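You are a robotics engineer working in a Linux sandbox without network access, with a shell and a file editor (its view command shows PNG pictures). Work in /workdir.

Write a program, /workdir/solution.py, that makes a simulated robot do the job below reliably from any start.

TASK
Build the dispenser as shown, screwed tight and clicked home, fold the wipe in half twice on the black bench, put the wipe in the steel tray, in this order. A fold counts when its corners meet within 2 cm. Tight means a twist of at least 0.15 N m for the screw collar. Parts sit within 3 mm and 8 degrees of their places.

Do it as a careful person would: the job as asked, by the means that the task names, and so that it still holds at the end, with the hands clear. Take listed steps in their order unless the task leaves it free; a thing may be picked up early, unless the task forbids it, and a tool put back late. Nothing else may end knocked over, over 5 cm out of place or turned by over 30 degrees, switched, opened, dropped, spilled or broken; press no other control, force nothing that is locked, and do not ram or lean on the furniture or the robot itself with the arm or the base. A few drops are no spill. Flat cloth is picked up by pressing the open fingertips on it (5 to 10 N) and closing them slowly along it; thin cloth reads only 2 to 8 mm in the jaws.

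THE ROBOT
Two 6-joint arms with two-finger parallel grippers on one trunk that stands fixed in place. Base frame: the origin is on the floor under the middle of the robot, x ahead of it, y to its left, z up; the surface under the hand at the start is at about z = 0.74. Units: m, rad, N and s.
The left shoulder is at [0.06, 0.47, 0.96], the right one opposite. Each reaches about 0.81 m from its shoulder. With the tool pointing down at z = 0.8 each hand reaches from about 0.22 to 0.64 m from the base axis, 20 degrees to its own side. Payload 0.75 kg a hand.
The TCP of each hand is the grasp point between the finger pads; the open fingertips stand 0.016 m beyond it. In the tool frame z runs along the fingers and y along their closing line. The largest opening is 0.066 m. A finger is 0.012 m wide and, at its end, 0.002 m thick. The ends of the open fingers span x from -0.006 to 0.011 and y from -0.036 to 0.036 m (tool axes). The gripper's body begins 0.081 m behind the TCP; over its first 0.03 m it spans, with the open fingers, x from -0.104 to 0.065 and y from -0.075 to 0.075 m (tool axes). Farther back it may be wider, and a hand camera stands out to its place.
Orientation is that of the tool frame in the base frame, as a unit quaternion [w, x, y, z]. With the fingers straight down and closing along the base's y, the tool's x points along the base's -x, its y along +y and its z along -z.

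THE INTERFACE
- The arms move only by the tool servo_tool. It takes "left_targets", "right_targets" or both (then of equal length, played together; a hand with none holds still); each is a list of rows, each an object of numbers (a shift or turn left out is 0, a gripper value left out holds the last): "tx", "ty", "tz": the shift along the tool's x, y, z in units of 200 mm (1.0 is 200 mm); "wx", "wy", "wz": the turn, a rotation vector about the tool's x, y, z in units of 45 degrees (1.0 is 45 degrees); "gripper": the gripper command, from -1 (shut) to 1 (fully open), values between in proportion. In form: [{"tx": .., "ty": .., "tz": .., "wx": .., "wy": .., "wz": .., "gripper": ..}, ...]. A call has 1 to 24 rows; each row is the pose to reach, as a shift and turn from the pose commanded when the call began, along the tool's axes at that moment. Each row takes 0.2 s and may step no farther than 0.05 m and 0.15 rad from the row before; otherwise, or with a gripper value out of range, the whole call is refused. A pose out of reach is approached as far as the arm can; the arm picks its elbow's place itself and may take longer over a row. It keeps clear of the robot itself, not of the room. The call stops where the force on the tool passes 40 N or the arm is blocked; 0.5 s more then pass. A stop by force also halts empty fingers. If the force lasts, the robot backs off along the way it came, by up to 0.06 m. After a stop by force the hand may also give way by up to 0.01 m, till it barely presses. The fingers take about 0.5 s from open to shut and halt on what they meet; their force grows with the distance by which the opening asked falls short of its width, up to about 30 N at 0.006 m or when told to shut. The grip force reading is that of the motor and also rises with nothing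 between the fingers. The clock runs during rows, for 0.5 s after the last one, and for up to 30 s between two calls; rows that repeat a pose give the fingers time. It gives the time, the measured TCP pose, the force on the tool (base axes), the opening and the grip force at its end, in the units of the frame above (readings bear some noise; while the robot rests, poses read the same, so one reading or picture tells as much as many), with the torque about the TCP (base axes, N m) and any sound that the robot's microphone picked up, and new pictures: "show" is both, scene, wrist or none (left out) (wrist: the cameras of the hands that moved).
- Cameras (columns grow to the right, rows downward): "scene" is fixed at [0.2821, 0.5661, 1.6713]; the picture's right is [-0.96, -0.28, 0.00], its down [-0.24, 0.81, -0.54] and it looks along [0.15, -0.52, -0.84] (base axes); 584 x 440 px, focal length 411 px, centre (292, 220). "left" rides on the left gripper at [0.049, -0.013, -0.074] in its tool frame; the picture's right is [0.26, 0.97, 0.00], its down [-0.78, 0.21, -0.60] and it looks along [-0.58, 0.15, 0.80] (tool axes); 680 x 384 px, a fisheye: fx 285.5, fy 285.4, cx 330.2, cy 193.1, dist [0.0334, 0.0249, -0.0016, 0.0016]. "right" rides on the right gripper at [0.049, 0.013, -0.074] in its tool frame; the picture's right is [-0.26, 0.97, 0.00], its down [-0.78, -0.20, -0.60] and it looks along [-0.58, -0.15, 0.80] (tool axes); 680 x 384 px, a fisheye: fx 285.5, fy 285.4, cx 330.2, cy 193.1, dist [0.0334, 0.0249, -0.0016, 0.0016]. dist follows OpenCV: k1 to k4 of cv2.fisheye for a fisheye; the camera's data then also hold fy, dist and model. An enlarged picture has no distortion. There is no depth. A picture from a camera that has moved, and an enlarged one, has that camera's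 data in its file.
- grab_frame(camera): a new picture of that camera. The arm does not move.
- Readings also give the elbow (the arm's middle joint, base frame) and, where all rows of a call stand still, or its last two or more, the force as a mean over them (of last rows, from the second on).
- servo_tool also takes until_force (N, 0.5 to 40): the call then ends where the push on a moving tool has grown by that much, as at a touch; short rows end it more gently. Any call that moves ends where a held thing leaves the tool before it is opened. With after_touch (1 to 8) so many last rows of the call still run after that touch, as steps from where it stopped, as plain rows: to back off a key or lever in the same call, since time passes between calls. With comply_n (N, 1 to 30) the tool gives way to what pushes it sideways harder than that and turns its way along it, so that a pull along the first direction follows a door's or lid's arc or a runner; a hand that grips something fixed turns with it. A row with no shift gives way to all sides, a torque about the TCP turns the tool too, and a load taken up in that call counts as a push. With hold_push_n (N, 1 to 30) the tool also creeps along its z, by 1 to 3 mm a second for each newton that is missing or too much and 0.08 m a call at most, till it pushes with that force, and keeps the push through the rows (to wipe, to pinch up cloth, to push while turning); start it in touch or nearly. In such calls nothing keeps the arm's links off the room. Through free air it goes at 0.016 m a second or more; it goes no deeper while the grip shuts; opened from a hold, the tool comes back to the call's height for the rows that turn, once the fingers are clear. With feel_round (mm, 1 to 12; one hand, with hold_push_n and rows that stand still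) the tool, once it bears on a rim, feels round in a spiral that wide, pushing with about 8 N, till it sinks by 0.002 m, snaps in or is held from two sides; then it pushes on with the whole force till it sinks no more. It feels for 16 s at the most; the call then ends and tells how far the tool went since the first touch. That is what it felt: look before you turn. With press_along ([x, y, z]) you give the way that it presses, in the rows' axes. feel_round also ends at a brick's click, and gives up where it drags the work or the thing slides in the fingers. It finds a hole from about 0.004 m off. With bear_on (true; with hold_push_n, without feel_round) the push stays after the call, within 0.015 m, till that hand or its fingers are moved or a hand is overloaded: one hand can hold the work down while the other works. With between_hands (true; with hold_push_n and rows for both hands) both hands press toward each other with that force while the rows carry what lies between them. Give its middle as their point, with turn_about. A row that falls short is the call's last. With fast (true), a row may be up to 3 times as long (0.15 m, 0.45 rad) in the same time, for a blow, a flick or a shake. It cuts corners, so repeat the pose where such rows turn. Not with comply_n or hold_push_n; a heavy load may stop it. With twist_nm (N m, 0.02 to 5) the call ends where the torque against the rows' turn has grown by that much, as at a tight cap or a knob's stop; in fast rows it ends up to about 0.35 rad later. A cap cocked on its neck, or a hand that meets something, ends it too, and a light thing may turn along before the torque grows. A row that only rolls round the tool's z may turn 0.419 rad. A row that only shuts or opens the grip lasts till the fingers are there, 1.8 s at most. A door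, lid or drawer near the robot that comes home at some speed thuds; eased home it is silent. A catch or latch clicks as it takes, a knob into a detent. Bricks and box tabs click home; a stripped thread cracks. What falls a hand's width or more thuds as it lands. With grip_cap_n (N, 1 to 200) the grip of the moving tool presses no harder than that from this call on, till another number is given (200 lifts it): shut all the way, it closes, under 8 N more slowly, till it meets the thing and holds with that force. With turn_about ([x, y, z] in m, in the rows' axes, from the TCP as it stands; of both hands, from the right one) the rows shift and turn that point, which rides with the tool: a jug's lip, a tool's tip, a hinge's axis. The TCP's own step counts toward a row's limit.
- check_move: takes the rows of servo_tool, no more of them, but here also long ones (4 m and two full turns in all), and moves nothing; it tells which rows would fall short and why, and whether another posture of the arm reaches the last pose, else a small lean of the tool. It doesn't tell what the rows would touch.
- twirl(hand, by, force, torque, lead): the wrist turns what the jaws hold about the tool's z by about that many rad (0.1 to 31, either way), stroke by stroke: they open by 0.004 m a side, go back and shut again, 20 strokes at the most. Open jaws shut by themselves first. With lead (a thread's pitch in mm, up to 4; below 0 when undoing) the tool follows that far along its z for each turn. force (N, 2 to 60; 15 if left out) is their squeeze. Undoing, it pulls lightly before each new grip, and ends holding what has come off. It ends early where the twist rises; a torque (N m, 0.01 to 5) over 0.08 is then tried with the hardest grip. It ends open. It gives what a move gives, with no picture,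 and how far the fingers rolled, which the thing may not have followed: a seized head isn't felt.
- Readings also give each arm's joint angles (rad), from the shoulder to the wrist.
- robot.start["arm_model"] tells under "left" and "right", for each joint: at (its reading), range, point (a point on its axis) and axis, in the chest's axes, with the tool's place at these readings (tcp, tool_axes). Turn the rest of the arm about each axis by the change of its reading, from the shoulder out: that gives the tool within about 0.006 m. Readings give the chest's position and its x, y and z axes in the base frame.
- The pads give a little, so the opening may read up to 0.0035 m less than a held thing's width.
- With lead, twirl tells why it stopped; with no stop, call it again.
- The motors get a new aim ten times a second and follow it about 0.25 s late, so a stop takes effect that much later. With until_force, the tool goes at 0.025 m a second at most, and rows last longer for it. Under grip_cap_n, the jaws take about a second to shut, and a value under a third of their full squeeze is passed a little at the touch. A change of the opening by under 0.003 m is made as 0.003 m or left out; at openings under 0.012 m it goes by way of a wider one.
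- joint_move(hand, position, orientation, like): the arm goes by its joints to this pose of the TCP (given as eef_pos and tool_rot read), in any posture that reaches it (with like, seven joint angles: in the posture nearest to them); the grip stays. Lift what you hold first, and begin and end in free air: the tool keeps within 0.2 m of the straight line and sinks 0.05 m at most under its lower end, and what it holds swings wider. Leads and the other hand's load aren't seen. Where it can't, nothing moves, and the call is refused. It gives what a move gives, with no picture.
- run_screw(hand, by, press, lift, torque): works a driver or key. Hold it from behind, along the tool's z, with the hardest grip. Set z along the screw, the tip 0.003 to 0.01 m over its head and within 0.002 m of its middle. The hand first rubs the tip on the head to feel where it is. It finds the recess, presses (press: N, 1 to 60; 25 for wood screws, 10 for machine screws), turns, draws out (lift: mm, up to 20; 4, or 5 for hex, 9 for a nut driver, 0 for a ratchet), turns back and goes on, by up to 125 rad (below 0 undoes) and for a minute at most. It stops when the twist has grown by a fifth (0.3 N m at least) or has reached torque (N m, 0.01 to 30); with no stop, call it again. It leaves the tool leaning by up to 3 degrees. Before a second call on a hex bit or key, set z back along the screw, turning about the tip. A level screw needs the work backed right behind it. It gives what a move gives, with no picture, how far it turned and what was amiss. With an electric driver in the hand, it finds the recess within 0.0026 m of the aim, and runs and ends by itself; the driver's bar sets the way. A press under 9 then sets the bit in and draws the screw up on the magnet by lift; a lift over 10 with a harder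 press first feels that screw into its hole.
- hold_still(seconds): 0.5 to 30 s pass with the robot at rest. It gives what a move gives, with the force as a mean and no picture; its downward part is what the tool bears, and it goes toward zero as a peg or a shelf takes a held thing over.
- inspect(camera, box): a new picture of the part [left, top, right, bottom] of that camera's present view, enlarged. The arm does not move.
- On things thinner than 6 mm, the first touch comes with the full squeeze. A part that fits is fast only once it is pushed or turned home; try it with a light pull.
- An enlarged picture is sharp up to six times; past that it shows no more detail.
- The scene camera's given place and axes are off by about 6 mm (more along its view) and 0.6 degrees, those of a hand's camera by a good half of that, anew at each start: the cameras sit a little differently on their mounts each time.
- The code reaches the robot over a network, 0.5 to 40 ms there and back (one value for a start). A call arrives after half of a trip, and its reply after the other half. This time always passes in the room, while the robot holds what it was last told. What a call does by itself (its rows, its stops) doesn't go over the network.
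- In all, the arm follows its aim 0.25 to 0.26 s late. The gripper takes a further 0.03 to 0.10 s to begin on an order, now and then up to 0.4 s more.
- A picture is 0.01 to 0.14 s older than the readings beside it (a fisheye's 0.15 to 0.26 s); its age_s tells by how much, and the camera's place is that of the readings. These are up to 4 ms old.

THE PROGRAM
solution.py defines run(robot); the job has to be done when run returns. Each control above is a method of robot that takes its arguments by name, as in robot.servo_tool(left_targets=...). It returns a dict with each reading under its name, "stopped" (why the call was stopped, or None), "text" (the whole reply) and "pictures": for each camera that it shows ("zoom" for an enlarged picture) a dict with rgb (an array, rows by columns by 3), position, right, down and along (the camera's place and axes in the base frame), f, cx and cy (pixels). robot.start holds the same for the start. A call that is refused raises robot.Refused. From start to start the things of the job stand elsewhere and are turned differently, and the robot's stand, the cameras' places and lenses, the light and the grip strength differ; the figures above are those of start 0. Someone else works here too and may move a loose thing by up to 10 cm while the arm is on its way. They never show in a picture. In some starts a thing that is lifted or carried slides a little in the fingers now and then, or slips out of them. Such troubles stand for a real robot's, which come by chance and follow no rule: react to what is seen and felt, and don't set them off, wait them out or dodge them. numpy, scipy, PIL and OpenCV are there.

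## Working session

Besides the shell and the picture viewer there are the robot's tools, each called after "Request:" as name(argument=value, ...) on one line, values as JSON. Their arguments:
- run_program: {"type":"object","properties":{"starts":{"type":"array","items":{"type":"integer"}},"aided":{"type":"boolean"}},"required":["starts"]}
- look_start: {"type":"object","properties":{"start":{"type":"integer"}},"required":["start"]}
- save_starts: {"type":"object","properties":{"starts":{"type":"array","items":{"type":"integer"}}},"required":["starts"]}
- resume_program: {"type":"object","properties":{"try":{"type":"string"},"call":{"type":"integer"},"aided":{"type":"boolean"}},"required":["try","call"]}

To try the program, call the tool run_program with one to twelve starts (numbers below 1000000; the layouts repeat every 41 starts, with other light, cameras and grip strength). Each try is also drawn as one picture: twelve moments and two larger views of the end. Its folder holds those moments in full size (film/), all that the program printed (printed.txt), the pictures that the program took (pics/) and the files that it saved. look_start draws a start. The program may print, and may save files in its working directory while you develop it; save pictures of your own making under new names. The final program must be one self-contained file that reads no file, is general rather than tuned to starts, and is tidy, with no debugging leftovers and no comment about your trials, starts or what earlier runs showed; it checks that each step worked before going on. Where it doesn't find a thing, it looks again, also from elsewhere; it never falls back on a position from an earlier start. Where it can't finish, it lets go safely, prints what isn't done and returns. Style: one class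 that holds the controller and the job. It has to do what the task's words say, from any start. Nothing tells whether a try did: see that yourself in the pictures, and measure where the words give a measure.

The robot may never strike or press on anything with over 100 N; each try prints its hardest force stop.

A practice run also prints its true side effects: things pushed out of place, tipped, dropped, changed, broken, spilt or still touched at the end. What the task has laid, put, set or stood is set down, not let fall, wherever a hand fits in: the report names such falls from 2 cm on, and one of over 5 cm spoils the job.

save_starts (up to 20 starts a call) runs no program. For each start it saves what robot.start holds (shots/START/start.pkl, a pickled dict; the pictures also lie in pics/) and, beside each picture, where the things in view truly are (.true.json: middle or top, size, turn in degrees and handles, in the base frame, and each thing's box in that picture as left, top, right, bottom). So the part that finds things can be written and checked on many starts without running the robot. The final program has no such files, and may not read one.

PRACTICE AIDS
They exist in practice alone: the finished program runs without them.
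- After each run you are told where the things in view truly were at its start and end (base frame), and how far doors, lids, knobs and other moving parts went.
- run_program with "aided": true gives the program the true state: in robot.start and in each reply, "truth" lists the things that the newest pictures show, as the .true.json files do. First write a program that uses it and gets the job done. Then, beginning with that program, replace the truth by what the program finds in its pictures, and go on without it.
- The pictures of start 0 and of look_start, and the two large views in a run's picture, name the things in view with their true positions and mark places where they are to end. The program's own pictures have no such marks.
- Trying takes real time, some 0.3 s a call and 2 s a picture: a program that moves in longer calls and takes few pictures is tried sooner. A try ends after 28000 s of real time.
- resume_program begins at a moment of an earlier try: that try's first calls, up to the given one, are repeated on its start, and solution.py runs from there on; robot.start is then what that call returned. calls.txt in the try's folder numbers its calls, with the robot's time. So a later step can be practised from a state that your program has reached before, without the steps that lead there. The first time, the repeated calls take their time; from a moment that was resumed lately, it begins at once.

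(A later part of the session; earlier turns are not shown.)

```bash
cd /workdir && cat src/20_arm.py src/50_plan.py
```

```text
    # ------------------------------------------------------------------ kinematics

    def describe_arm(self, name):
        """Geometry, friction estimate and calibration of one arm."""
        start = self.robot.start
        model = start['arm_model'][name]
        used = [0, 1, 3, 4, 5, 6]
        at = np.array(model['at'])[used]
        axes = np.array(model['axis'])[used]
        _, shoulder, elbow, _, wrist, _ = np.array(model['point'])[used]
        upper, fore, hand = elbow - shoulder, wrist - elbow, np.array(model['tcp']) - wrist
        arm = Record(
            name=name, shoulder=shoulder + start['chest position'], lengths=norm([upper, fore, hand]),
            crook=np.arctan2(upper[:2] @ unit((wrist - shoulder)[:2]), upper[2]) - at[1],
            signs=np.sign([axes[0, 2], 1, 1, axes[3] @ fore, 1, axes[5] @ hand]),
            limits=np.array(model['range'])[used],
            sag=np.array([0, -0.009, -0.004, 0, 0, 0]),                     # middle of each joint's dead band
            play=np.array([0.0065, 0.012, 0.009, 0.003, 0.0025, 0.0055]),   # half of its width
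            unsure=False,                                                   # the robot has changed its own aim
            errors=np.zeros(len(ARM_ERRORS)), held=None, rested=True,
            balance=self.white_balance(start['pictures'][name]['rgb']))
        self.note_readings(arm, start)
        arm.command = arm.q + arm.sag
        arm.mount = inverse(self.forward(arm, arm.q)) @ self.given_pose(start['pictures'][name])
        arm.lens = self.make_view(arm, start['pictures'][name])
        return arm

    @staticmethod
    def forward(arm, q):
        """Tool pose at these joint angles."""
        upper, fore, hand = arm.lengths
        a, b = q[1] + arm.crook, q[1] + q[2]
        waist = turn(Z * q[0])
        R = waist @ turn(Y * b) @ turn(Z * q[3]) @ turn(Y * q[4]) @ turn(Z * q[5])
        wrist = waist @ [upper * np.sin(a) + fore * np.sin(b), 0, upper * np.cos(a) + fore * np.cos(b)]
        return pose(arm.shoulder + wrist + hand * R[:, 2], R)

    @staticmethod
    def backward(arm, T):
        """Joint angles (elbow up, wrist bent down) for tool poses; the arm is stretched if they are too far."""
        upper, fore, hand = arm.lengths
        wrist = T[..., :3, 3] - hand * T[..., :3, 2] - arm.shoulder
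        reach = np.minimum(norm(wrist), upper + fore - 1e-6)
        waist, zenith = azimuth(wrist), np.arctan2(norm(wrist[..., :2]), wrist[..., 2])
        a = zenith - np.arccos((upper ** 2 + reach ** 2 - fore ** 2) / (2 * upper * reach))
        b = zenith + np.arccos((fore ** 2 + reach ** 2 - upper ** 2) / (2 * fore * reach))
        c, s = np.cos(waist), np.sin(waist)
        axes = [[c * np.cos(b), s * np.cos(b), -np.sin(b)], [-s, c, 0 * b], [c * np.sin(b), s * np.sin(b), np.cos(b)]]
        W = np.einsum('ij...,...jk->ik...', axes, T[..., :3, :3])
        return np.array([waist, a - arm.crook, b - a + arm.crook, np.arctan2(W[1, 2], W[0, 2]),
                         np.arccos(np.clip(W[2, 2], -1, 1)), np.arctan2(W[2, 1], -W[2, 0])]).T

    def tool(self, arm, q=None, errors=None):
        """Where the tool truly is at these (or the present) joint readings."""
        q = arm.q if q is None else q
        errors = arm.errors if errors is None else errors
        return shifted(self.forward(arm, q + errors[:6]), errors[6:9])

    def joints(self, arm, T):
        """The joint readings at which the tool truly has this pose."""
        return self.backward(arm, shifted(T, -arm.errors[6:9])) - arm.errors[:6]

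    def strain(self, arm, T):
        """How awkward poses are for the arm: 0 is easy, 1 or more is not to be used."""
        q = self.joints(arm, T)
        bend = q[..., 2] - arm.crook
        room = np.minimum(q - arm.limits[:, 0], arm.limits[:, 1] - q)[..., [0, 1, 3, 4, 5]].min(-1)
        return np.max([(0.85 - bend) / 0.4, (bend - 2.2) / 0.35, (0.7 - q[..., 4]) / 0.52, (0.4 - room) / 0.33], 0, initial=0)

    # ------------------------------------------------------------------ motion

    def note_readings(self, arm, reply):
        w, x, y, z = reply[arm.name + '_tool_rot']
        arm.q = self.backward(arm, pose(reply[arm.name + '_eef_pos'], Rotation.from_quat([x, y, z, w]).as_matrix()))
        arm.posture = list(reply[arm.name + '_joint angles'])
        arm.width = reply[arm.name + '_grip_width']
        arm.force = np.array(reply.get(arm.name + '_mean force', reply[arm.name + '_contact_force']))
        arm.torque = np.array(reply[arm.name + '_ft_torque'])

    def call(self, control, **arguments):
        """Use one of the robot's controls and note what it reads afterwards."""
        reply = getattr(self.robot, control)(**arguments)
        self.sounds += str(reply.get('heard') or '')
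        for arm in self.arms:
            self.note_readings(arm, reply)
        return reply

    def drive(self, moves, free=True, relax=False, steady=False, **options):
        """Play joint paths of equal length, given as (arm, joint rows, openings or None).

        Each joint is aimed past its target by its dead band; with steady, the way of the whole path counts for
        that. In free air what is left over teaches the band. With relax the aim ends in the middle of the band,
        where the joint doesn't creep.
        """
        plans, pushes = [], []
        for arm, path, openings in moves:
            way = np.vstack([arm.q, path])
            index, span = np.arange(1, len(way)), len(way) if steady else 2
            ahead = way[np.minimum(index + span, len(path))] - way[np.maximum(index - span - 1, 0)]
            push = np.clip(ahead / 0.0015, -1, 1) ** 3
            aims = way[1:] + arm.sag + arm.play * push
            plans.append((arm, np.vstack([aims, aims[-1], way[-1] + arm.sag]) if relax else aims, openings))
            pushes.append(push[-1])
        reply = self.play(plans, **options)
        for (arm, path, _), push in zip(moves, pushes):
            if free and not arm.unsure:
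                miss = np.clip(path[-1] - arm.q, -0.015, 0.015) * (np.abs(push) > 0.9)
                arm.sag += miss * [0.4, 0.4, 0.4, 0.3, 0.2, 0.3]
                arm.play = np.clip(arm.play + 0.08 * miss * push, 0.001, 0.02)
        return reply

    def play(self, plans, **options):
        """Send the motors these aims, given as (arm, joint rows, openings or None), leading in to the first."""
        done = 0
        while done < len(plans[0][1]):
            jumps = [offset(self.forward(arm, arm.command), self.forward(arm, aims[done])) for arm, aims, _ in plans]
            lead = min(23, int(max(max(norm(jump[:3]) / 0.04, norm(jump[3:]) / 0.12) for jump in jumps)))
            targets = {}
            for arm, aims, openings in plans:
                origin, rows = inverse(self.forward(arm, arm.command)), targets.setdefault(arm.name + '_targets', [])
                way = np.vstack([np.linspace(arm.command, aims[done], lead + 2)[1:-1], aims[done:done + 24 - lead]])
                for i, arm.command in enumerate(way, done - lead):
                    step = origin @ self.forward(arm, arm.command)
                    values = np.r_[step[:3, 3] / 0.2, turn_vector(step[:3, :3]) / (np.pi / 4)]
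                    rows.append(dict(zip(ROW_KEYS, values.tolist())))
                    if openings is not None:
                        rows[-1]['gripper'] = self.grip_value(np.take(openings, max(i, done), mode='clip'))
            reply = self.call('servo_tool', **targets, **options)
            done += 24 - lead
            for arm, _, _ in plans:
                arm.rested = False
                if reply['stopped'] or 'hold_push_n' in options or 'out of reach' in reply['text']:
                    arm.command, arm.unsure = arm.q + arm.sag, True
            if reply['stopped']:
                break
        for arm, _, _ in plans:
            self.check_grip(arm, reply)
        return reply

    @staticmethod
    def grip_value(opening):
        return float(np.clip(2 * opening / OPENING - 1, -1, 1))

    def anchor(self, arm):
        """In free air, give the motors an aim that is known again."""
        if arm.unsure:
            aim = arm.q + arm.sag
            T = self.forward(arm, aim)
            x, y, z, w = Rotation.from_matrix(T[:3, :3]).as_quat().tolist()
            self.call('joint_move', hand=arm.name, position=T[:3, 3].tolist(), orientation=[w, x, y, z], like=arm.posture)
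            self.note('anchor', aim - arm.sag - arm.q)  # dev
            arm.command, arm.unsure, arm.rested = aim, False, False

    def line(self, arm, goal, start=None, speed=0.034, rows=None):
        """Joint rows along the straight line to a pose, easing off at the end; speed is the longest step."""
        start = self.tool(arm) if start is None else start
        first, last = self.joints(arm, start), self.joints(arm, goal)

        def between(s):
            return pose(start[:3, 3] + s * (goal - start)[:3, 3], self.tool(arm, first + s * (last - first))[:3, :3])

        shares = np.linspace(0, 1, 13)
        poses = [between(s) for s in shares]
        effort = np.cumsum([0] + [max(norm((b - a)[:3, 3]) / speed, angle_between(a, b) / 0.105, 1e-6)
                                  for a, b in zip(poses, poses[1:])])
        steps = self.eased(rows or effort[-1]) * effort[-1]
        return np.array([self.joints(arm, between(s)) for s in np.interp(steps, effort, shares)])

    @staticmethod
    def eased(length):
        """Fractions of a way that is so many full steps long, with short first and last steps."""
        steps = np.r_[0.6, np.ones(max(0, int(np.ceil(length - 1.4)))), 0.6, 0.2]
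        return np.cumsum(steps) / steps.sum()

    def move(self, arm, goal, opening=None, speed=0.034, **options):
        return self.drive([(arm, self.line(arm, goal, speed=speed), opening)], **options)

    def nudge(self, arm, point, shift):
        """Shift a point of the tool a little by three joints alone; friction keeps the others just where they are."""
        here, joints = self.tool(arm), np.eye(6)[[1, 3, 4]]
        effect = np.array([offset(here, self.tool(arm, arm.q + 1e-3 * joint), point)[:3] for joint in joints]) * 1e3
        change = np.linalg.solve(effect @ effect.T + 4e-4 * np.eye(3), effect @ shift) @ joints
        shares = np.linspace(0, 1, int(norm(shift) / 0.003) + 2)[1:]
        return self.drive([(arm, arm.q + np.outer(shares, change), None)], free=False, relax=True, steady=True)

    @staticmethod
    def slant(arm, point):
        """The way that a point goes, for each unit of depth, when the shoulder alone lowers it."""
        lever = point - arm.shoulder
        return heading(azimuth(lever)) * lever[2] / norm(lever[:2]) - Z

    def settle(self, arm, goal, point, tolerance):
        """Bring a point of the tool, which is near its place, right there."""
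        slant = self.slant(arm, apply(goal, point))
        for _ in range(7):
            miss = offset(self.tool(arm), goal, point)[:3]
            aside = miss + slant * miss[2]
            self.note('settle', aside[:2], miss[2] * 1000)  # dev
            if norm(aside) < tolerance and abs(miss[2]) < 0.0018:
                break
            if norm(aside) < 0.0035:
                self.nudge(arm, point, miss if abs(miss[2]) > 0.0012 else aside)
            else:
                self.move(arm, goal, speed=0.015, relax=True)

    def jaws(self, arm, opening, **options):
        """Open or shut the jaws where the hand stands."""
        rows = [{'gripper': self.grip_value(opening)}] * 2
        return self.call('servo_tool', **{arm.name + '_targets': rows}, **options)

    def loading(self, arm, point, force=0.0, twist=0.0):
        """How far to aim each joint ahead for a point of the tool to bear straight down and to twist clockwise."""
        here = self.tool(arm)
        effect = np.array([offset(here, self.tool(arm, arm.q - nudge), point) for nudge in 1e-4 * np.eye(6)]) * 1e4
        return (force * effect[:, 2] + twist * effect[:, 5]) / STIFFNESS

    def press(self, arm, point, force, twist=0.0):
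        """Load what the tool touches or holds."""
        shares = np.r_[np.linspace(0, 1, int(force / 3) + 2)[1:], 1]
        path = arm.q + np.outer(shares, self.loading(arm, point, force, twist))
        return self.drive([(arm, path, None)], free=False, steady=True)

    def ease(self, arm):
        """Let the arm stand without pushing."""
        return self.drive([(arm, [arm.q], None)], free=False)

    # ------------------------------------------------------------------ keeping clear

    def obstacles(self, *spared):
        """Points on all that stands on the bench, but for the named things."""
        return np.vstack([ROBOT_STAND] + [apply(T, form.skin) for form, T in self.others(*spared) if form.bodies])

    @staticmethod
    def hand_points(T, opening):
        return apply(T, np.vstack([PALM_SKIN] + [(FINGER_SKIN + Y * opening / 2) * [1, side, 1] for side in (1, -1)]))

    def clearance(self, arm, T, opening, cloud, held=None):
        """Least room between the points and the arm at this pose, with what it holds; the palm keeps 8 mm more."""
        local = apply(inverse(T), cloud)
        local = local[norm(local + Z * 0.07) < 0.21]
        beside = local[norm(local + Z * 0.03) < 0.11]
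        beside[:, 1] = np.abs(beside[:, 1]) - opening / 2
        tests = [(planes, local, 0.008) for planes in PALM_FACES] + [(planes, beside, 0) for planes in FINGER_FACES]
        rooms = [(points @ planes[:, :3].T + planes[:, 3]).max(1).min() - more for planes, points, more in tests if len(points)]
        if held and len(local):
            inside, corners = apply(inverse(held.pose), local), held.form.corners
            rooms.append(np.maximum(corners.min(0) - inside, inside - corners.max(0)).max(1).min())
            rooms.append(apply(T @ held.pose, corners)[:, 2].min() - BENCH)
        q = self.joints(arm, T)
        forearm = -heading(q[0]) * np.sin(q[1] + q[2]) - Z * np.cos(q[1] + q[2])
        high = cloud[cloud[:, 2] > BENCH + 0.06] - apply(T, -Z * arm.lengths[2])
        rooms.append(norm(high - np.outer(np.clip(high @ forearm, 0, arm.lengths[1]), forearm)).min() - 0.045)
        return min(0.04, apply(T, np.vstack(PALM))[:, 2].min() - BENCH - 0.006, *rooms)

    def travel(self, arm, goal, opening=None):
        """Go to a pose in free air, over what stands in the way."""
        self.anchor(arm)
        other = self.left if arm is self.right else self.right
        start, cloud = self.tool(arm), np.vstack([self.obstacles(), self.hand_points(self.tool(other), other.width)])
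        width = arm.width if opening is None else max(arm.width, opening)
        wanted = min(0.02, *[self.clearance(arm, T, width, cloud, arm.held) - 0.003 for T in (start, goal)])
        top = max(start[2, 3], goal[2, 3])
        detours = [[]] + [[shifted(T, Z * (top + rise - T[2, 3]) - X * back * (T[0, 3] > 0.45)) for T in (start, goal)]
                          for rise, back in ((0, 0), (0.04, 0), (0.08, 0), (0.04, 0.06), (0.12, 0), (0.12, 0.08))]
        best = (-np.inf, None)
        for detour in detours:
            stops = [start] + [T for T in detour if min(norm((T - end)[:3, 3]) for end in (start, goal)) > 0.004] + [goal]
            path = np.vstack([self.line(arm, b, a) for a, b in zip(stops, stops[1:])])
            poses = [self.tool(arm, q) for q in path]
            room = min(self.clearance(arm, T, width, cloud, arm.held) - 0.05 * max(0, self.strain(arm, T) - 1.2) for T in poses)
            if room > best[0]:
                best = (room, path)
            if room >= wanted:
                break
        return self.drive([(arm, best[1], opening)], relax=True)

    def effort(self, arm, T, opening, cloud, rise):
        """Cost of coming down to a pose from so far above it; infinite if the arm can't or would hit something."""
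        above = shifted(T, Z * rise)
        strain = max(self.strain(arm, T), self.strain(arm, above))
        if strain >= 1:
            return np.inf
        room = min(self.clearance(arm, shifted(T, Z * up), opening, cloud) for up in {0, min(0.012, rise), rise})
        return np.inf if room < 0.0005 else 2 * strain ** 2 + 0.005 / room

    # ------------------------------------------------------------------ choosing grasps

    @staticmethod
    def grasp(height, roll, pitch):
        """The tool's pose in a part's frame: across its diameter at a height, pitched away from its axis."""
        R = turn(Z * roll) @ turn(Y * pitch) @ downward(0)
        return pose(Z * height - R @ PAD, R)

    @staticmethod
    def off_bench(T, opening):
        """The pose, raised if the fingertips would come too near the bench."""
        tips = apply(T, block((-1, 9), (-500 * opening - 2, 500 * opening + 2), (16,)))
        return shifted(T, Z * max(0, BENCH + 0.003 - tips[:, 2].min()))

    def plan_transfer(self, arm, name, grip, source, targets, rise, upright):
        """The best way to take a part from its pose to one of the target poses, or None.

        upright tells how much it matters that the tool stays near the part's axis.
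        """
        height, span = grip
        opening, cloud = min(OPENING, span + 0.015), self.obstacles(name)
        level = azimuth(source[2, :3]) if abs(source[2, 2]) < 0.98 else azimuth(source[:3, :3].T @ (source[:3, 3] - arm.shoulder))
        options = []
        for pitch in np.radians(np.arange(-150, 151, 10)):
            end_on = 0.8 * np.exp(-((pitch - 0.5) / 0.22) ** 2)     # seen along its axis, a part's tilt doesn't show
            for roll in level + np.arange(24) * np.pi / 12:
                T = self.off_bench(source @ self.grasp(height, roll, pitch), opening)
                if T[2, 2] < -0.6 and self.strain(arm, T) < 1:
                    twist = abs(self.joints(arm, T)[5] - arm.q[5])
                    cost = upright * pitch ** 2 + end_on + np.arccos(-T[2, 2]) ** 2 + 3 * T[2, 1] ** 2 + 0.04 * twist
                    options.append((cost, roll, pitch, T))
        best, ends = Record(cost=np.inf), {}
        for cost, roll, pitch, T in sorted(options, key=lambda option: option[0]):
            if cost < best.cost:
                cost += self.effort(arm, T, opening, cloud, 0.05)
            if cost >= best.cost:
                continue
            key = (roll if name == 'bottle' else 0.0, pitch)
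            if key not in ends:
                poses = [target @ self.grasp(height, *key) for target in targets]
                ends[key] = [(self.effort(arm, end, opening, cloud, rise), end) for end in poses if end[2, 2] < -0.3]
            for effort, end in ends[key]:
                total = cost + effort + 0.04 * np.abs(self.joints(arm, end) - self.joints(arm, T))[3:].sum()
                if total < best.cost:
                    best = Record(cost=total, start=T, end=end, pitch=pitch, point=Z * height, span=span, opening=opening)
        return best if best.cost < np.inf else None
```

```bash
cd /workdir && cat dev/util.py dev/cloth_util.py dev/spy.py dev/cloth10.py dev/cloth11.py tools/build.py tools/dry.py
```

```text
import pickle,time,traceback
np.set_printoptions(precision=4,suppress=True,linewidth=200)
NAMES=dict(bottle='dispenser bottle',pump='dispenser pump',sleeve='travel lock sleeve',collar='screw collar',dish='pump dish',cover='dust cover',wipe='wipe',tray='steel tray',stand='pump stand')
KNOWN=('clock','left_','right_','chest','stops so far','left joints allow','right joints allow')
class Dev(DispenserJob):
    n=0;calls=0;clock=0;snaps=True
    def __init__(self,robot):
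        DispenserJob.__init__(self,robot);self.scene0={k:v for k,v in robot.start['pictures']['scene'].items() if k!='rgb'}
    def call(self,control,**a):
        r=DispenserJob.call(self,control,**a);self.clock=r['clock'];self.calls+=1
        x=[l for l in r['text'].split('\n') if l and not l.startswith(KNOWN)]
        if x:self.note('  !!',control,' | '.join(x))
        return r
    def look(self,*a,**k):
        self.calls+=1;return DispenserJob.look(self,*a,**k)
    def note(self,*w):
        def f(x):
            if isinstance(x,np.ndarray) and x.dtype.kind=='f':return str(np.round(x*1000,1) if abs(x).max()<0.3 else np.round(x,3))
            if isinstance(x,float):return '%.4f'%x
            if isinstance(x,(tuple,list)):return '('+' '.join(map(f,x))+')'
            return str(x)
        open('log.txt','a').write('%d %.0fs '%(self.calls,self.clock)+' '.join(map(f,w))+'\n')
    def trace(self,tag,view,form,fit,guess,others=()):
        self.note(tag,'sup %.2f n %d'%(fit.support,fit.count),offset(guess,fit.pose,form.middle),'at',apply(fit.pose,form.middle),'#%d'%self.n)
        im=view.rgb[...,::-1].clip(0,255).astype(np.uint8).copy();e=self.edges(view,form,fit.pose,others)
        for p in self.project(view,apply(fit.pose,e.points)):cv2.circle(im,tuple(np.round(p*16).astype(int).tolist()),22,(255,0,255),-1,cv2.LINE_AA,4)
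        cv2.imwrite('t%02d_%s.jpg'%(self.n,tag.replace(' ','_')),im)
        pickle.dump(dict(view={**vars(view),'arm':view.arm.name,'smooth':None,'rgb':cv2.imencode('.jpg',view.rgb.clip(0,255).astype(np.uint8),[1,96])[1]},errors=view.arm.errors.copy(),guess=guess,fit=vars(fit),others=[([k for k in FORMS if FORMS[k] is f][0],T) for f,T in others]),open('t%02d.pkl'%self.n,'wb'));self.n+=1
    def snap(self,tag,c,size):
        sc=self.scene0;C=self.given_pose(sc);self.calls+=1
        d=apply(inverse(C),c);u=np.clip(sc['cx']+sc['f']*d[0]/d[2],20,564);v=np.clip(sc['cy']+sc['f']*d[1]/d[2],20,420);h=size/d[2]*sc['f']
        r=self.robot.inspect(camera='scene',box=[float(x) for x in(max(0,u-h*1.33),max(0,v-h),min(584,u+h*1.33),min(440,v+h))])
        cv2.imwrite('t%02d_%s.jpg'%(self.n,tag),r['pictures']['zoom']['rgb'][...,::-1]);self.n+=1
        return {k:t for t in r.get('truth',[]) for k in NAMES if NAMES[k]==t['name']}
    def probe(self,name,tag):
        if tag=='slipped':
            T=self.snap(name+'_'+tag,self.tool(self.left)[:3,3],0.15);self.note('TRUTH slipped',self.tool(self.left)[:3,3],T.get(name));return
        if name in('bottle','pump') and tag!='done':return
        T=self.snap(name+'_'+tag,self.places['nest'].pose[:3,3]+Z*0.085,0.075)
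        if 'bottle' in T:
            b=np.array(T['bottle']['centre']);self.note('TRUTH',name,tag,'bottle',b,T['bottle']['tilt'],T['bottle']['yaw'],*[(k,np.array(T[k]['centre'])-b,T[k]['tilt'],T[k]['yaw']) for k in STEPS if k in T and k in('pump',name) and k!='bottle' and norm((T[k]['centre']-b)[:2])<0.03],'#%d'%(self.n-1))
    def save(self,tag):
        keep={k:v for k,v in vars(self).items() if k!='robot'}
        class P(pickle.Pickler):
            def persistent_id(s,o):
                if isinstance(o,Record):
                    for k in FORMS:
                        if FORMS[k] is o:return k
        P(open('state_%s.pkl'%tag,'wb')).dump(keep);self.note('SAVED',tag)
    @classmethod
    def load(cls,robot,data):
        import io
        class U(pickle.Unpickler):
            def persistent_load(s,k):return FORMS[k]
        j=cls.__new__(cls);vars(j).update(U(io.BytesIO(data)).load());j.robot=robot;return j
class Cloth(Dev):
    def shot(self,tag,c=None,size=0.2):
        c=self.wc if c is None else c
        w=self.snap(tag,np.array(c),size).get('wipe')
        if w:self.wc=np.array(w['centre']);self.own=np.array(w['own_corners']);self.note('WIPE',tag,(self.own*1000-[0,0,740]).round().astype(int).tolist(),w['top_z'],w['lies_open'],{k:v for k,v in w.items() if k not in('name','centre','corners','top_z','own_corners','lies_open','box')},'#%d'%(self.n-1))
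        return self.own
    def hand(self,arm,tag):
        self.calls+=1;u=self.project(self.imagine(arm,self.tool(arm)),apply(self.tool(arm),TIP))
        r=self.robot.inspect(camera=arm.name,box=[float(x) for x in(u[0]-150,max(0,u[1]-125),u[0]+150,min(384,u[1]+100))])
        cv2.imwrite('t%02d_%s.jpg'%(self.n,tag),r['pictures']['zoom']['rgb'][...,::-1]);self.n+=1
        for w in r.get('truth',[]):
            if w['name']=='wipe':self.wc=np.array(w['centre']);self.own=np.array(w['own_corners']);self.note('WIPE',tag,(self.own*1000-[0,0,740]).round().astype(int).tolist(),w['top_z'],w['lies_open'],'#%d'%(self.n-1))
    def mm(self,p):return ((np.array(p)-self.gauge)*1000-[0,0,740]).round().astype(int).tolist()
    def begin(self):
        w=[t for t in self.robot.start['truth'] if t['name']=='wipe'][0];self.wc=np.array(w['centre']);own=self.own=np.array(w['own_corners'])
        c=CACHE.get(tuple(np.round(self.scene0['position'],3).tolist()))
        if c:
            self.layout=c['start']
            for arm,v in zip(self.arms,c['arms']):arm.errors,arm.sag,arm.play=map(np.array,v);arm.unsure=True
            for k,T in c['places'].items():self.set_place(k,np.array(T),FORMS[k.split()[0]])
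            self.park(self.right);self.park(self.left)
        else:self.layout=-1;self.survey();self.save('survey')
        self.wipe=np.array([self.places[f'corner {i}'].pose[:3,3] for i in range(4)]);self.wipe[:,2]=BENCH
        self.gauge=(self.wipe.mean(0)-own.mean(0))*[1,1,0];self.note('GAUGE',self.gauge)
    def probe(self,name,tag,arms=()):
        if name!='wipe':return Dev.probe(self,name,tag)
        self.note('TIPS',tag,self.mm([apply(self.tool(a),TIP) for a in self.arms]),'WIDTH',*[round(a.width*1000,1) and '%.1f'%(a.width*1000) for a in self.arms])
        if tag in('set','shut'):return
        for a in arms:self.hand(a,tag)
        if not arms or tag=='down':self.shot(tag,self.wc,0.17)
    def show_cloth(self,tag,views,centre,reach,cell,points):
        counts=np.full(2,4*int(reach/cell/2));origin=centre[:2]-(counts-1)*cell/2
        m=np.zeros(counts,np.uint8);m[tuple(np.round((points[:,:2]-origin)/cell).astype(int).T)]=1
        ims=[]
        for v in views:
            im,w=self.chart(v,origin,cell,counts,BENCH+0.003);im=(im*np.where(w>0,1,0.4)[...,None]).clip(0,255).astype(np.uint8)[...,::-1].copy()
            cv2.drawContours(im,cv2.findContours(m,cv2.RETR_LIST,cv2.CHAIN_APPROX_NONE)[0],-1,(0,0,255),1);ims.append(im[::-1,::-1])
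        cv2.imwrite('t%02d_%s.jpg'%(self.n,tag),np.hstack(ims))
        pickle.dump(dict(views=[{**vars(v),'arm':v.arm.name,'smooth':None,'rgb':cv2.imencode('.jpg',(v.rgb/v.arm.balance).round().clip(0,255).astype(np.uint8),[1,96])[1]} for v in views],centre=centre,reach=reach,cell=cell),open('t%02d.pkl'%self.n,'wb'));self.n+=1
def run(robot):
    j=Cloth(robot)
    try:main(j,robot)
    except Exception:j.note(traceback.format_exc());print(traceback.format_exc()[-200:])
class Spy:
    def __init__(s,robot,job):s.r=robot;s.j=job;s.start=robot.start;s.Refused=robot.Refused
    def __getattr__(s,name):
        def f(**a):
            r=getattr(s.r,name)(**a)
            for w in r.get('truth',None) or []:
                if w['name']=='wipe' and r.get('pictures'):s.j.own=np.array(w['own_corners']);s.j.wc=np.array(w['centre']);s.j.hull=np.array(w['corners'])
            return r
        return f
def rel(j,C,P):return (apply(inverse(C),np.array(P))*1000).round().astype(int).tolist()
def seen(j,route,miss):
    c=j.own+j.gauge;d=(c-route.target[:3,3]);low=d[(d[:,2]<0.02)&(norm(d)<0.1)]
    t=(low.mean(0)*[1,1,0]) if len(low) else None
    R=route.target[:3,:3]
    j.note('SEEN',route.arm.name,'vision',None if miss is None else (miss@R)[:2],'truth',*[(x@R) for x in low])
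    return miss if miss is not None and (t is None or norm(miss-t)<0.012) else t if t is not None else np.zeros(3)
Cloth.seen=seen
old_probe=Cloth.probe
def probe(j,name,tag,arms=()):
    old_probe(j,name,tag,arms)
    if name=='wipe' and tag not in('shut',):
        for r in j.routes:
            C=r.source if tag in('set','held') else r.target;tip=apply(j.tool(r.arm),TIP);c=j.own+j.gauge
            near=[p for p in c if norm(p-tip)<0.09 or norm(p-C[:3,3])<0.09]
            j.note('AT',j.phase,tag,r.arm.name[0],'tip',rel(j,C,tip),'corners',*[rel(j,C,p) for p in near],'w','%.1f'%(r.arm.width*1000))
Cloth.probe=probe
def gaps(j,tag):
    j.shot(tag,j.wc,0.17);c=j.own;j.note('GAPS',tag,[round(1000*norm((c[a]-c[b]))) for a in range(4) for b in range(a)])
LIST=[0,3,5,9,18,7,8,10,12,4,15,2]
def variant(k):
    S=SECOND_FOLD;S.slack=0.024;sw=0.7
    S.lay=[(0.27,0.016,0.045,0,0,0.6,2),(0.21,0.016,0.08,0.2*sw,0,0.7,2),(0.15,0.016,0.085,0.5*sw,0.2,0.7,2)]
    S.close=[(0.09,0.016,0.07,0.8*sw,0.4,0.7,1),(0.055,0.016,0.042,0.95*sw,0.55,0.6,1),(0.03,0.016,0.02,sw,0.6,0.6,3)]
def passing(j,route,stop):
    s=DispenserJob.passing(j,route,stop)
    if route.style is SECOND_FOLD and stop[0]<0.1:s.point=s.point+route.target[:3,0]*0.012*(0.6-s.lean@route.target[:3,0])
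    return s
def plan_laying(j,outline,limit=100):
    if j.phase<3:outline=outline+j.crease(outline)[:3,0]*0.025
    return DispenserJob.plan_laying(j,outline,limit)
Cloth.passing=passing;Cloth.plan_laying=plan_laying
def poise(j,r,line):
    S=min([[j.stance(r.arm,r.target,r.style.gap+0.004,[p],r.stance.yaw+yaw,LEANS,norm(LEANS-r.stance.lean*0.5)**2+0.2*yaw**2,0) for p in line] for yaw in np.arange(-4,5)*0.4],key=lambda S:sum(s.cost for s in S))
    j.note('POISE',r.arm.name,np.degrees(S[0].yaw-r.stance.yaw),[(s.cost,(s.lean@r.target[:3,:3]).round(2).tolist()) for s in S]);return S
def iron(j,routes,line,mode,h):
    line=np.array(line);SS=[poise(j,r,line) for r in routes];S=[s[0] for s in SS];zs=[];j.note('MODE',mode,h)
    if max(s.cost for S_ in SS for s in S_)>250:return
    for r in routes:j.move(r.arm,shifted(j.tool(r.arm),Z*0.02),0.001)
    j.drive([(s.arm,j.line(s.arm,j.tiptoe(s.point+Z*0.05,s.yaw,s.lean),rows=20),None) for s in S])
    for s in S:
        G=j.tiptoe(s.point+Z*0.002,s.yaw,s.lean);j.touch_down(s.arm,G);zs.append(offset(G,j.tool(s.arm),TIP)[2]+0.002)
    j.probe('wipe','iron0')
    def at(i,u,h):
        p=np.array([np.interp(u,np.linspace(0,1,len(line)),c) for c in np.array([np.r_[s.point,s.lean] for s in SS[i]]).T])
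        return Record(arm=S[i].arm,yaw=S[i].yaw,point=p[:3]+Z*(zs[i]+h),lean=p[3:])
    if mode=='hover':j.carry([[at(i,u,z) for i in (0,1)] for u,z in ((0,0),(0,h),(0.5,h),(1,h))],0.012)
    elif mode=='pat':j.carry([[at(i,u,z) for i in (0,1)] for u,z in [(0,0),(0,h)]+[(u,z) for u in np.linspace(0,0.8,6)[1:] for z in (h,-0.001,h)]+[(1,h)]],0.012)
    else:
        U=[0,0]
        for i,u in ((0,0.25),(1,0.5),(0,0.5),(0,0.8),(1,0.8),(0,1),(1,1)):
            j.carry([[at(i,U[i],0)],[at(i,U[i],h)],[at(i,u,h)]]+[[at(i,u,-0.002)]]*(u<1),0.012);U[i]=u
            j.note('step',i,u,(apply(j.tool(S[i].arm),TIP)-at(i,u,0).point),S[i].arm.force)
    j.probe('wipe','iron1',j.arms)
    j.carry([[at(i,1,z) for i in (0,1)] for z in (h,0.05)],0.02);j.probe('wipe','iron2')
def main(j,robot):
    L,R=j.arms;j.robot=Spy(robot,j);j.begin();k=LIST.index(j.layout);variant(k);j.map_room()
    j.phase=1;p=j.plan_first_fold(j.wipe);j.note('PLAN',p.cost,j.mm(p.result));j.fold(p)
    if k%3<2:iron(j,p.routes,[(0.06,0.055,0),(0.025,0.022,0),(-0.008,-0.008,0)],*[('hover',0.005),('pat',0.007)][k%3])
    j.phase=2;j.find_wipe();gaps(j,'fold1');j.note('OUTLINE',j.mm(j.wipe))
    p=j.plan_second_fold(j.wipe,1500);j.note('PLAN',p.cost);j.fold(p)
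    iron(j,p.routes,[(0.1,0.035,0),(0.04,0.028,0),(-0.01,0,0)],*[('walk',0.004),('hover',0.006),('walk',0.008),('pat',0.008)][k%4])
    j.phase=3;j.find_wipe();j.park(R);gaps(j,'fold2');j.note('OUTLINE',j.mm(j.wipe))
    p=j.plan_laying(j.wipe,300);j.note('PLAN',p.cost);j.lay_in_tray(p)
    j.park(R);gaps(j,'tray')
def drive(j,moves,**o):
    if getattr(j,'fast',False):o['fast']=True
    return DispenserJob.drive(j,moves,**o)
Cloth.drive=drive
def go(j,pts,speed=0.02,watch=False):
    j.fast=speed>0.045
    j.follow(j.routes,[(x,j.y,z,0.8 if z>0.11 else 0.4,0,0,1) for x,z in pts],speed,watch);j.fast=False
def span(j):return norm(apply(j.tool(j.left),TIP)-apply(j.tool(j.right),TIP))
def low(j,tag,pic=True):
    if pic:j.shot(tag,(j.routes[0].target[:3,3]+j.routes[1].target[:3,3])/2+Z*0.08,0.2)
    else:j.robot.inspect(camera='scene',box=[0.,0.,584.,440.]);j.calls+=1
    c=j.own+j.gauge;c=c[np.argsort(c[:,2])[:2]];out=[c[np.argmin(norm(c-r.target[:3,3]))] for r in j.routes]
    j.note('LOW',tag,*[(rel(j,r.target,apply(j.tool(r.arm),TIP)),rel(j,r.target,p)) for r,p in zip(j.routes,out)]);return out
def shake(j):
    moves=[]
    for r in j.routes:moves.append((r.arm,np.array([j.posture(j.displaced(r.stance,r.target[:3,0]*d)) for d in (0.04,-0.01,0.05,-0.01,0.04,0,0,0,0,0)]),None))
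    j.fast=True;j.drive(moves,free=False);j.fast=False
def land(j,v,mirror=False):
    top,path,speed=[(0.29,[(0.04,0.22),(0.15,0.125)],0.02),(0.325,[(0.16,0.125)],0.02),(0.325,[(0.16,0.125)],0.044),(0.35,[(0.17,0.125)],0.085),(0.32,[(0.08,0.26),(0.19,0.125)],0.044),(0.325,[(0.16,0.125)],0.02)][v]
    m=(lambda x:0.09-x) if mirror else (lambda x:x)
    if mirror:path=[(0.09,0.2)]
    go(j,[(m(-0.03),top)],0.025)
    if v==5:shake(j)
    go(j,[(m(x),z) for x,z in path],speed)
def main(j,robot):
    L,R=j.arms;j.robot=Spy(robot,j);j.begin();k=LIST.index(j.layout);j.map_room()
    j.phase=1;p=j.plan_first_fold(j.wipe);j.note('PLAN',p.cost,j.mm(p.result));routes=j.routes=p.routes;j.pinch(routes)
    j.y=0.013;go(j,[(-0.03,0.29)]);low(j,'hang290');go(j,[(-0.03,0.325)]);low(j,'hang325')
    if k%2:
        for j.y in (0.02,0.016,0.012,0.008,0.004):
            go(j,[(-0.03,0.325)],0.004);j.note('SPAN',0.303-2*j.y,span(j),[a.width for a in j.arms],[a.q-j.posture(r.stance) for a,r in zip(j.arms,routes)])
        low(j,'taut');j.y=(0.303-span(j))/2+0.003;go(j,[(-0.03,0.325)],0.004);j.note('SPAN',0.303-2*j.y,span(j));low(j,'eased')
    home=[r.target.copy() for r in routes]
    for rep in range(9):
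        v=(rep+k//2)%6;land(j,v);out=low(j,'land%d'%v)
        d=np.array([(q-r.target[:3,3])*[1,1,0] for q,r in zip(out,routes)]);ax=routes[0].target[:3,0];a=np.outer(d@ax,ax)
        if norm(d).max()<0.09:
            for r,s in zip(routes,a+(d-a).mean(0)):r.target=shifted(r.target,s)
            go(j,[(0.07,0.072)],0.025,True);res=[]
            for r in routes:
                m=j.find_corner(r.arm,r.target,0.05);c=j.own+j.gauge;c=c[c[:,2]<0.77];t=c[np.argmin(norm(c-r.target[:3,3]))]-r.target[:3,3]
                res.append(None if m is None else ((t-m)@r.target[:3,:3]*1000).round().astype(int).tolist())
            j.note('TUCK',rep,v,res)
            for r,T in zip(routes,home):r.target=T
        else:j.note('TUCK',rep,v,'far')
        go(j,[(0.12,0.14)],0.03);land(j,2,True)
import sys,glob
s=''.join(open(f).read() for f in sorted(glob.glob('/workdir/src/*.py')))
open('/workdir/tools/core.py','w').write(s)
for d in sys.argv[1:]: s+='\n\n'+open(f'/workdir/dev/{d}.py').read()
open('/workdir/solution.py','w').write(s)
compile(s,'solution.py','exec')
assert len(sys.argv)==1 or '\ndef run(' in s
"""Run solution.py against a crude stand-in robot, to catch coding slips."""
import sys,os,pickle,runpy,numpy as np,copy,shutil
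from scipy.spatial.transform import Rotation as R
class Robot:
    class Refused(Exception):pass
    def __init__(s,n):
        s.start=pickle.load(open(f'/workdir/shots/{n}/start.pkl','rb'));s.st={k:v for k,v in s.start.items() if k!='pictures'}
        import json,glob
        t=json.load(open(glob.glob(f'/workdir/shots/{n}/pics/*scene*.true.json')[0]));s.truth=s.start['truth']=t if isinstance(t,list) else t.get('things',t.get('truth'))
        s.T={a:s.pose(s.st[a+'_eef_pos'],s.st[a+'_tool_rot']) for a in('left','right')};s.T0=copy.deepcopy(s.T)
    def pose(s,p,q):
        T=np.eye(4);T[:3,3]=p;T[:3,:3]=R.from_quat([*q[1:],q[0]]).as_matrix();return T
    def reply(s,**more):
        for a,T in s.T.items():
            q=R.from_matrix(T[:3,:3]).as_quat();s.st[a+'_eef_pos']=T[:3,3].tolist();s.st[a+'_tool_rot']=[q[3],*q[:3]]
        return dict(s.st,stopped=None,text='',truth=s.truth,**more)
    def servo_tool(s,left_targets=None,right_targets=None,**o):
        if left_targets and right_targets:assert len(left_targets)==len(right_targets)
        for a,rows in(('left',left_targets),('right',right_targets)):
            if not rows:continue
            assert len(rows)<=24;last=np.eye(4)
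            for r in rows:
                S=np.eye(4);S[:3,3]=[r.get(k,0)*.2 for k in('tx','ty','tz')];S[:3,:3]=R.from_rotvec([r.get(k,0)*np.pi/4 for k in('wx','wy','wz')]).as_matrix()
                D=np.linalg.inv(last)@S;last=S
                if max(np.linalg.norm(D[:3,3])/.05,R.from_matrix(D[:3,:3]).magnitude()/.15)>(3 if o.get('fast') else 1):raise s.Refused('long row')
                if 'gripper' in r:s.st[a+'_grip_width']=max(0.002,(r['gripper']+1)*.033)
            s.T[a]=s.T[a]@last
        s.st['clock']+=0.5+0.2*len(left_targets or right_targets)
        return s.reply()
    def hold_still(s,seconds):s.st['clock']+=seconds;return s.reply()
    def joint_move(s,hand,position,orientation,like):s.T[hand]=s.pose(position,orientation);return s.reply()
    def pic(s,c):
        p=dict(s.start['pictures'][c])
        if c in s.T:
            D=s.T[c]@np.linalg.inv(s.T0[c]);p['position']=D[:3,:3]@p['position']+D[:3,3]
            for k in('right','down','along'):p[k]=D[:3,:3]@p[k]
        return p
    def grab_frame(s,camera):return s.reply(pictures={camera:s.pic(camera)})
    def inspect(s,camera,box):return s.reply(pictures={'zoom':s.pic(camera)})
if __name__=='__main__':
    shutil.rmtree('/workdir/tmp/dry',ignore_errors=True);os.makedirs('/workdir/tmp/dry');os.chdir('/workdir/tmp/dry')
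    g={};exec(compile(open('/workdir/solution.py').read(),'/workdir/solution.py','exec'),g);J=g['DispenserJob'];old=J.find_wipe
    def find_wipe(j,*a,**k):
        w=j.wipe.copy()
        try:r=old(j,*a,**k)
        finally:j.wipe=w
        return r
    J.find_wipe=find_wipe
    g['run'](Robot(int(sys.argv[1])))
```

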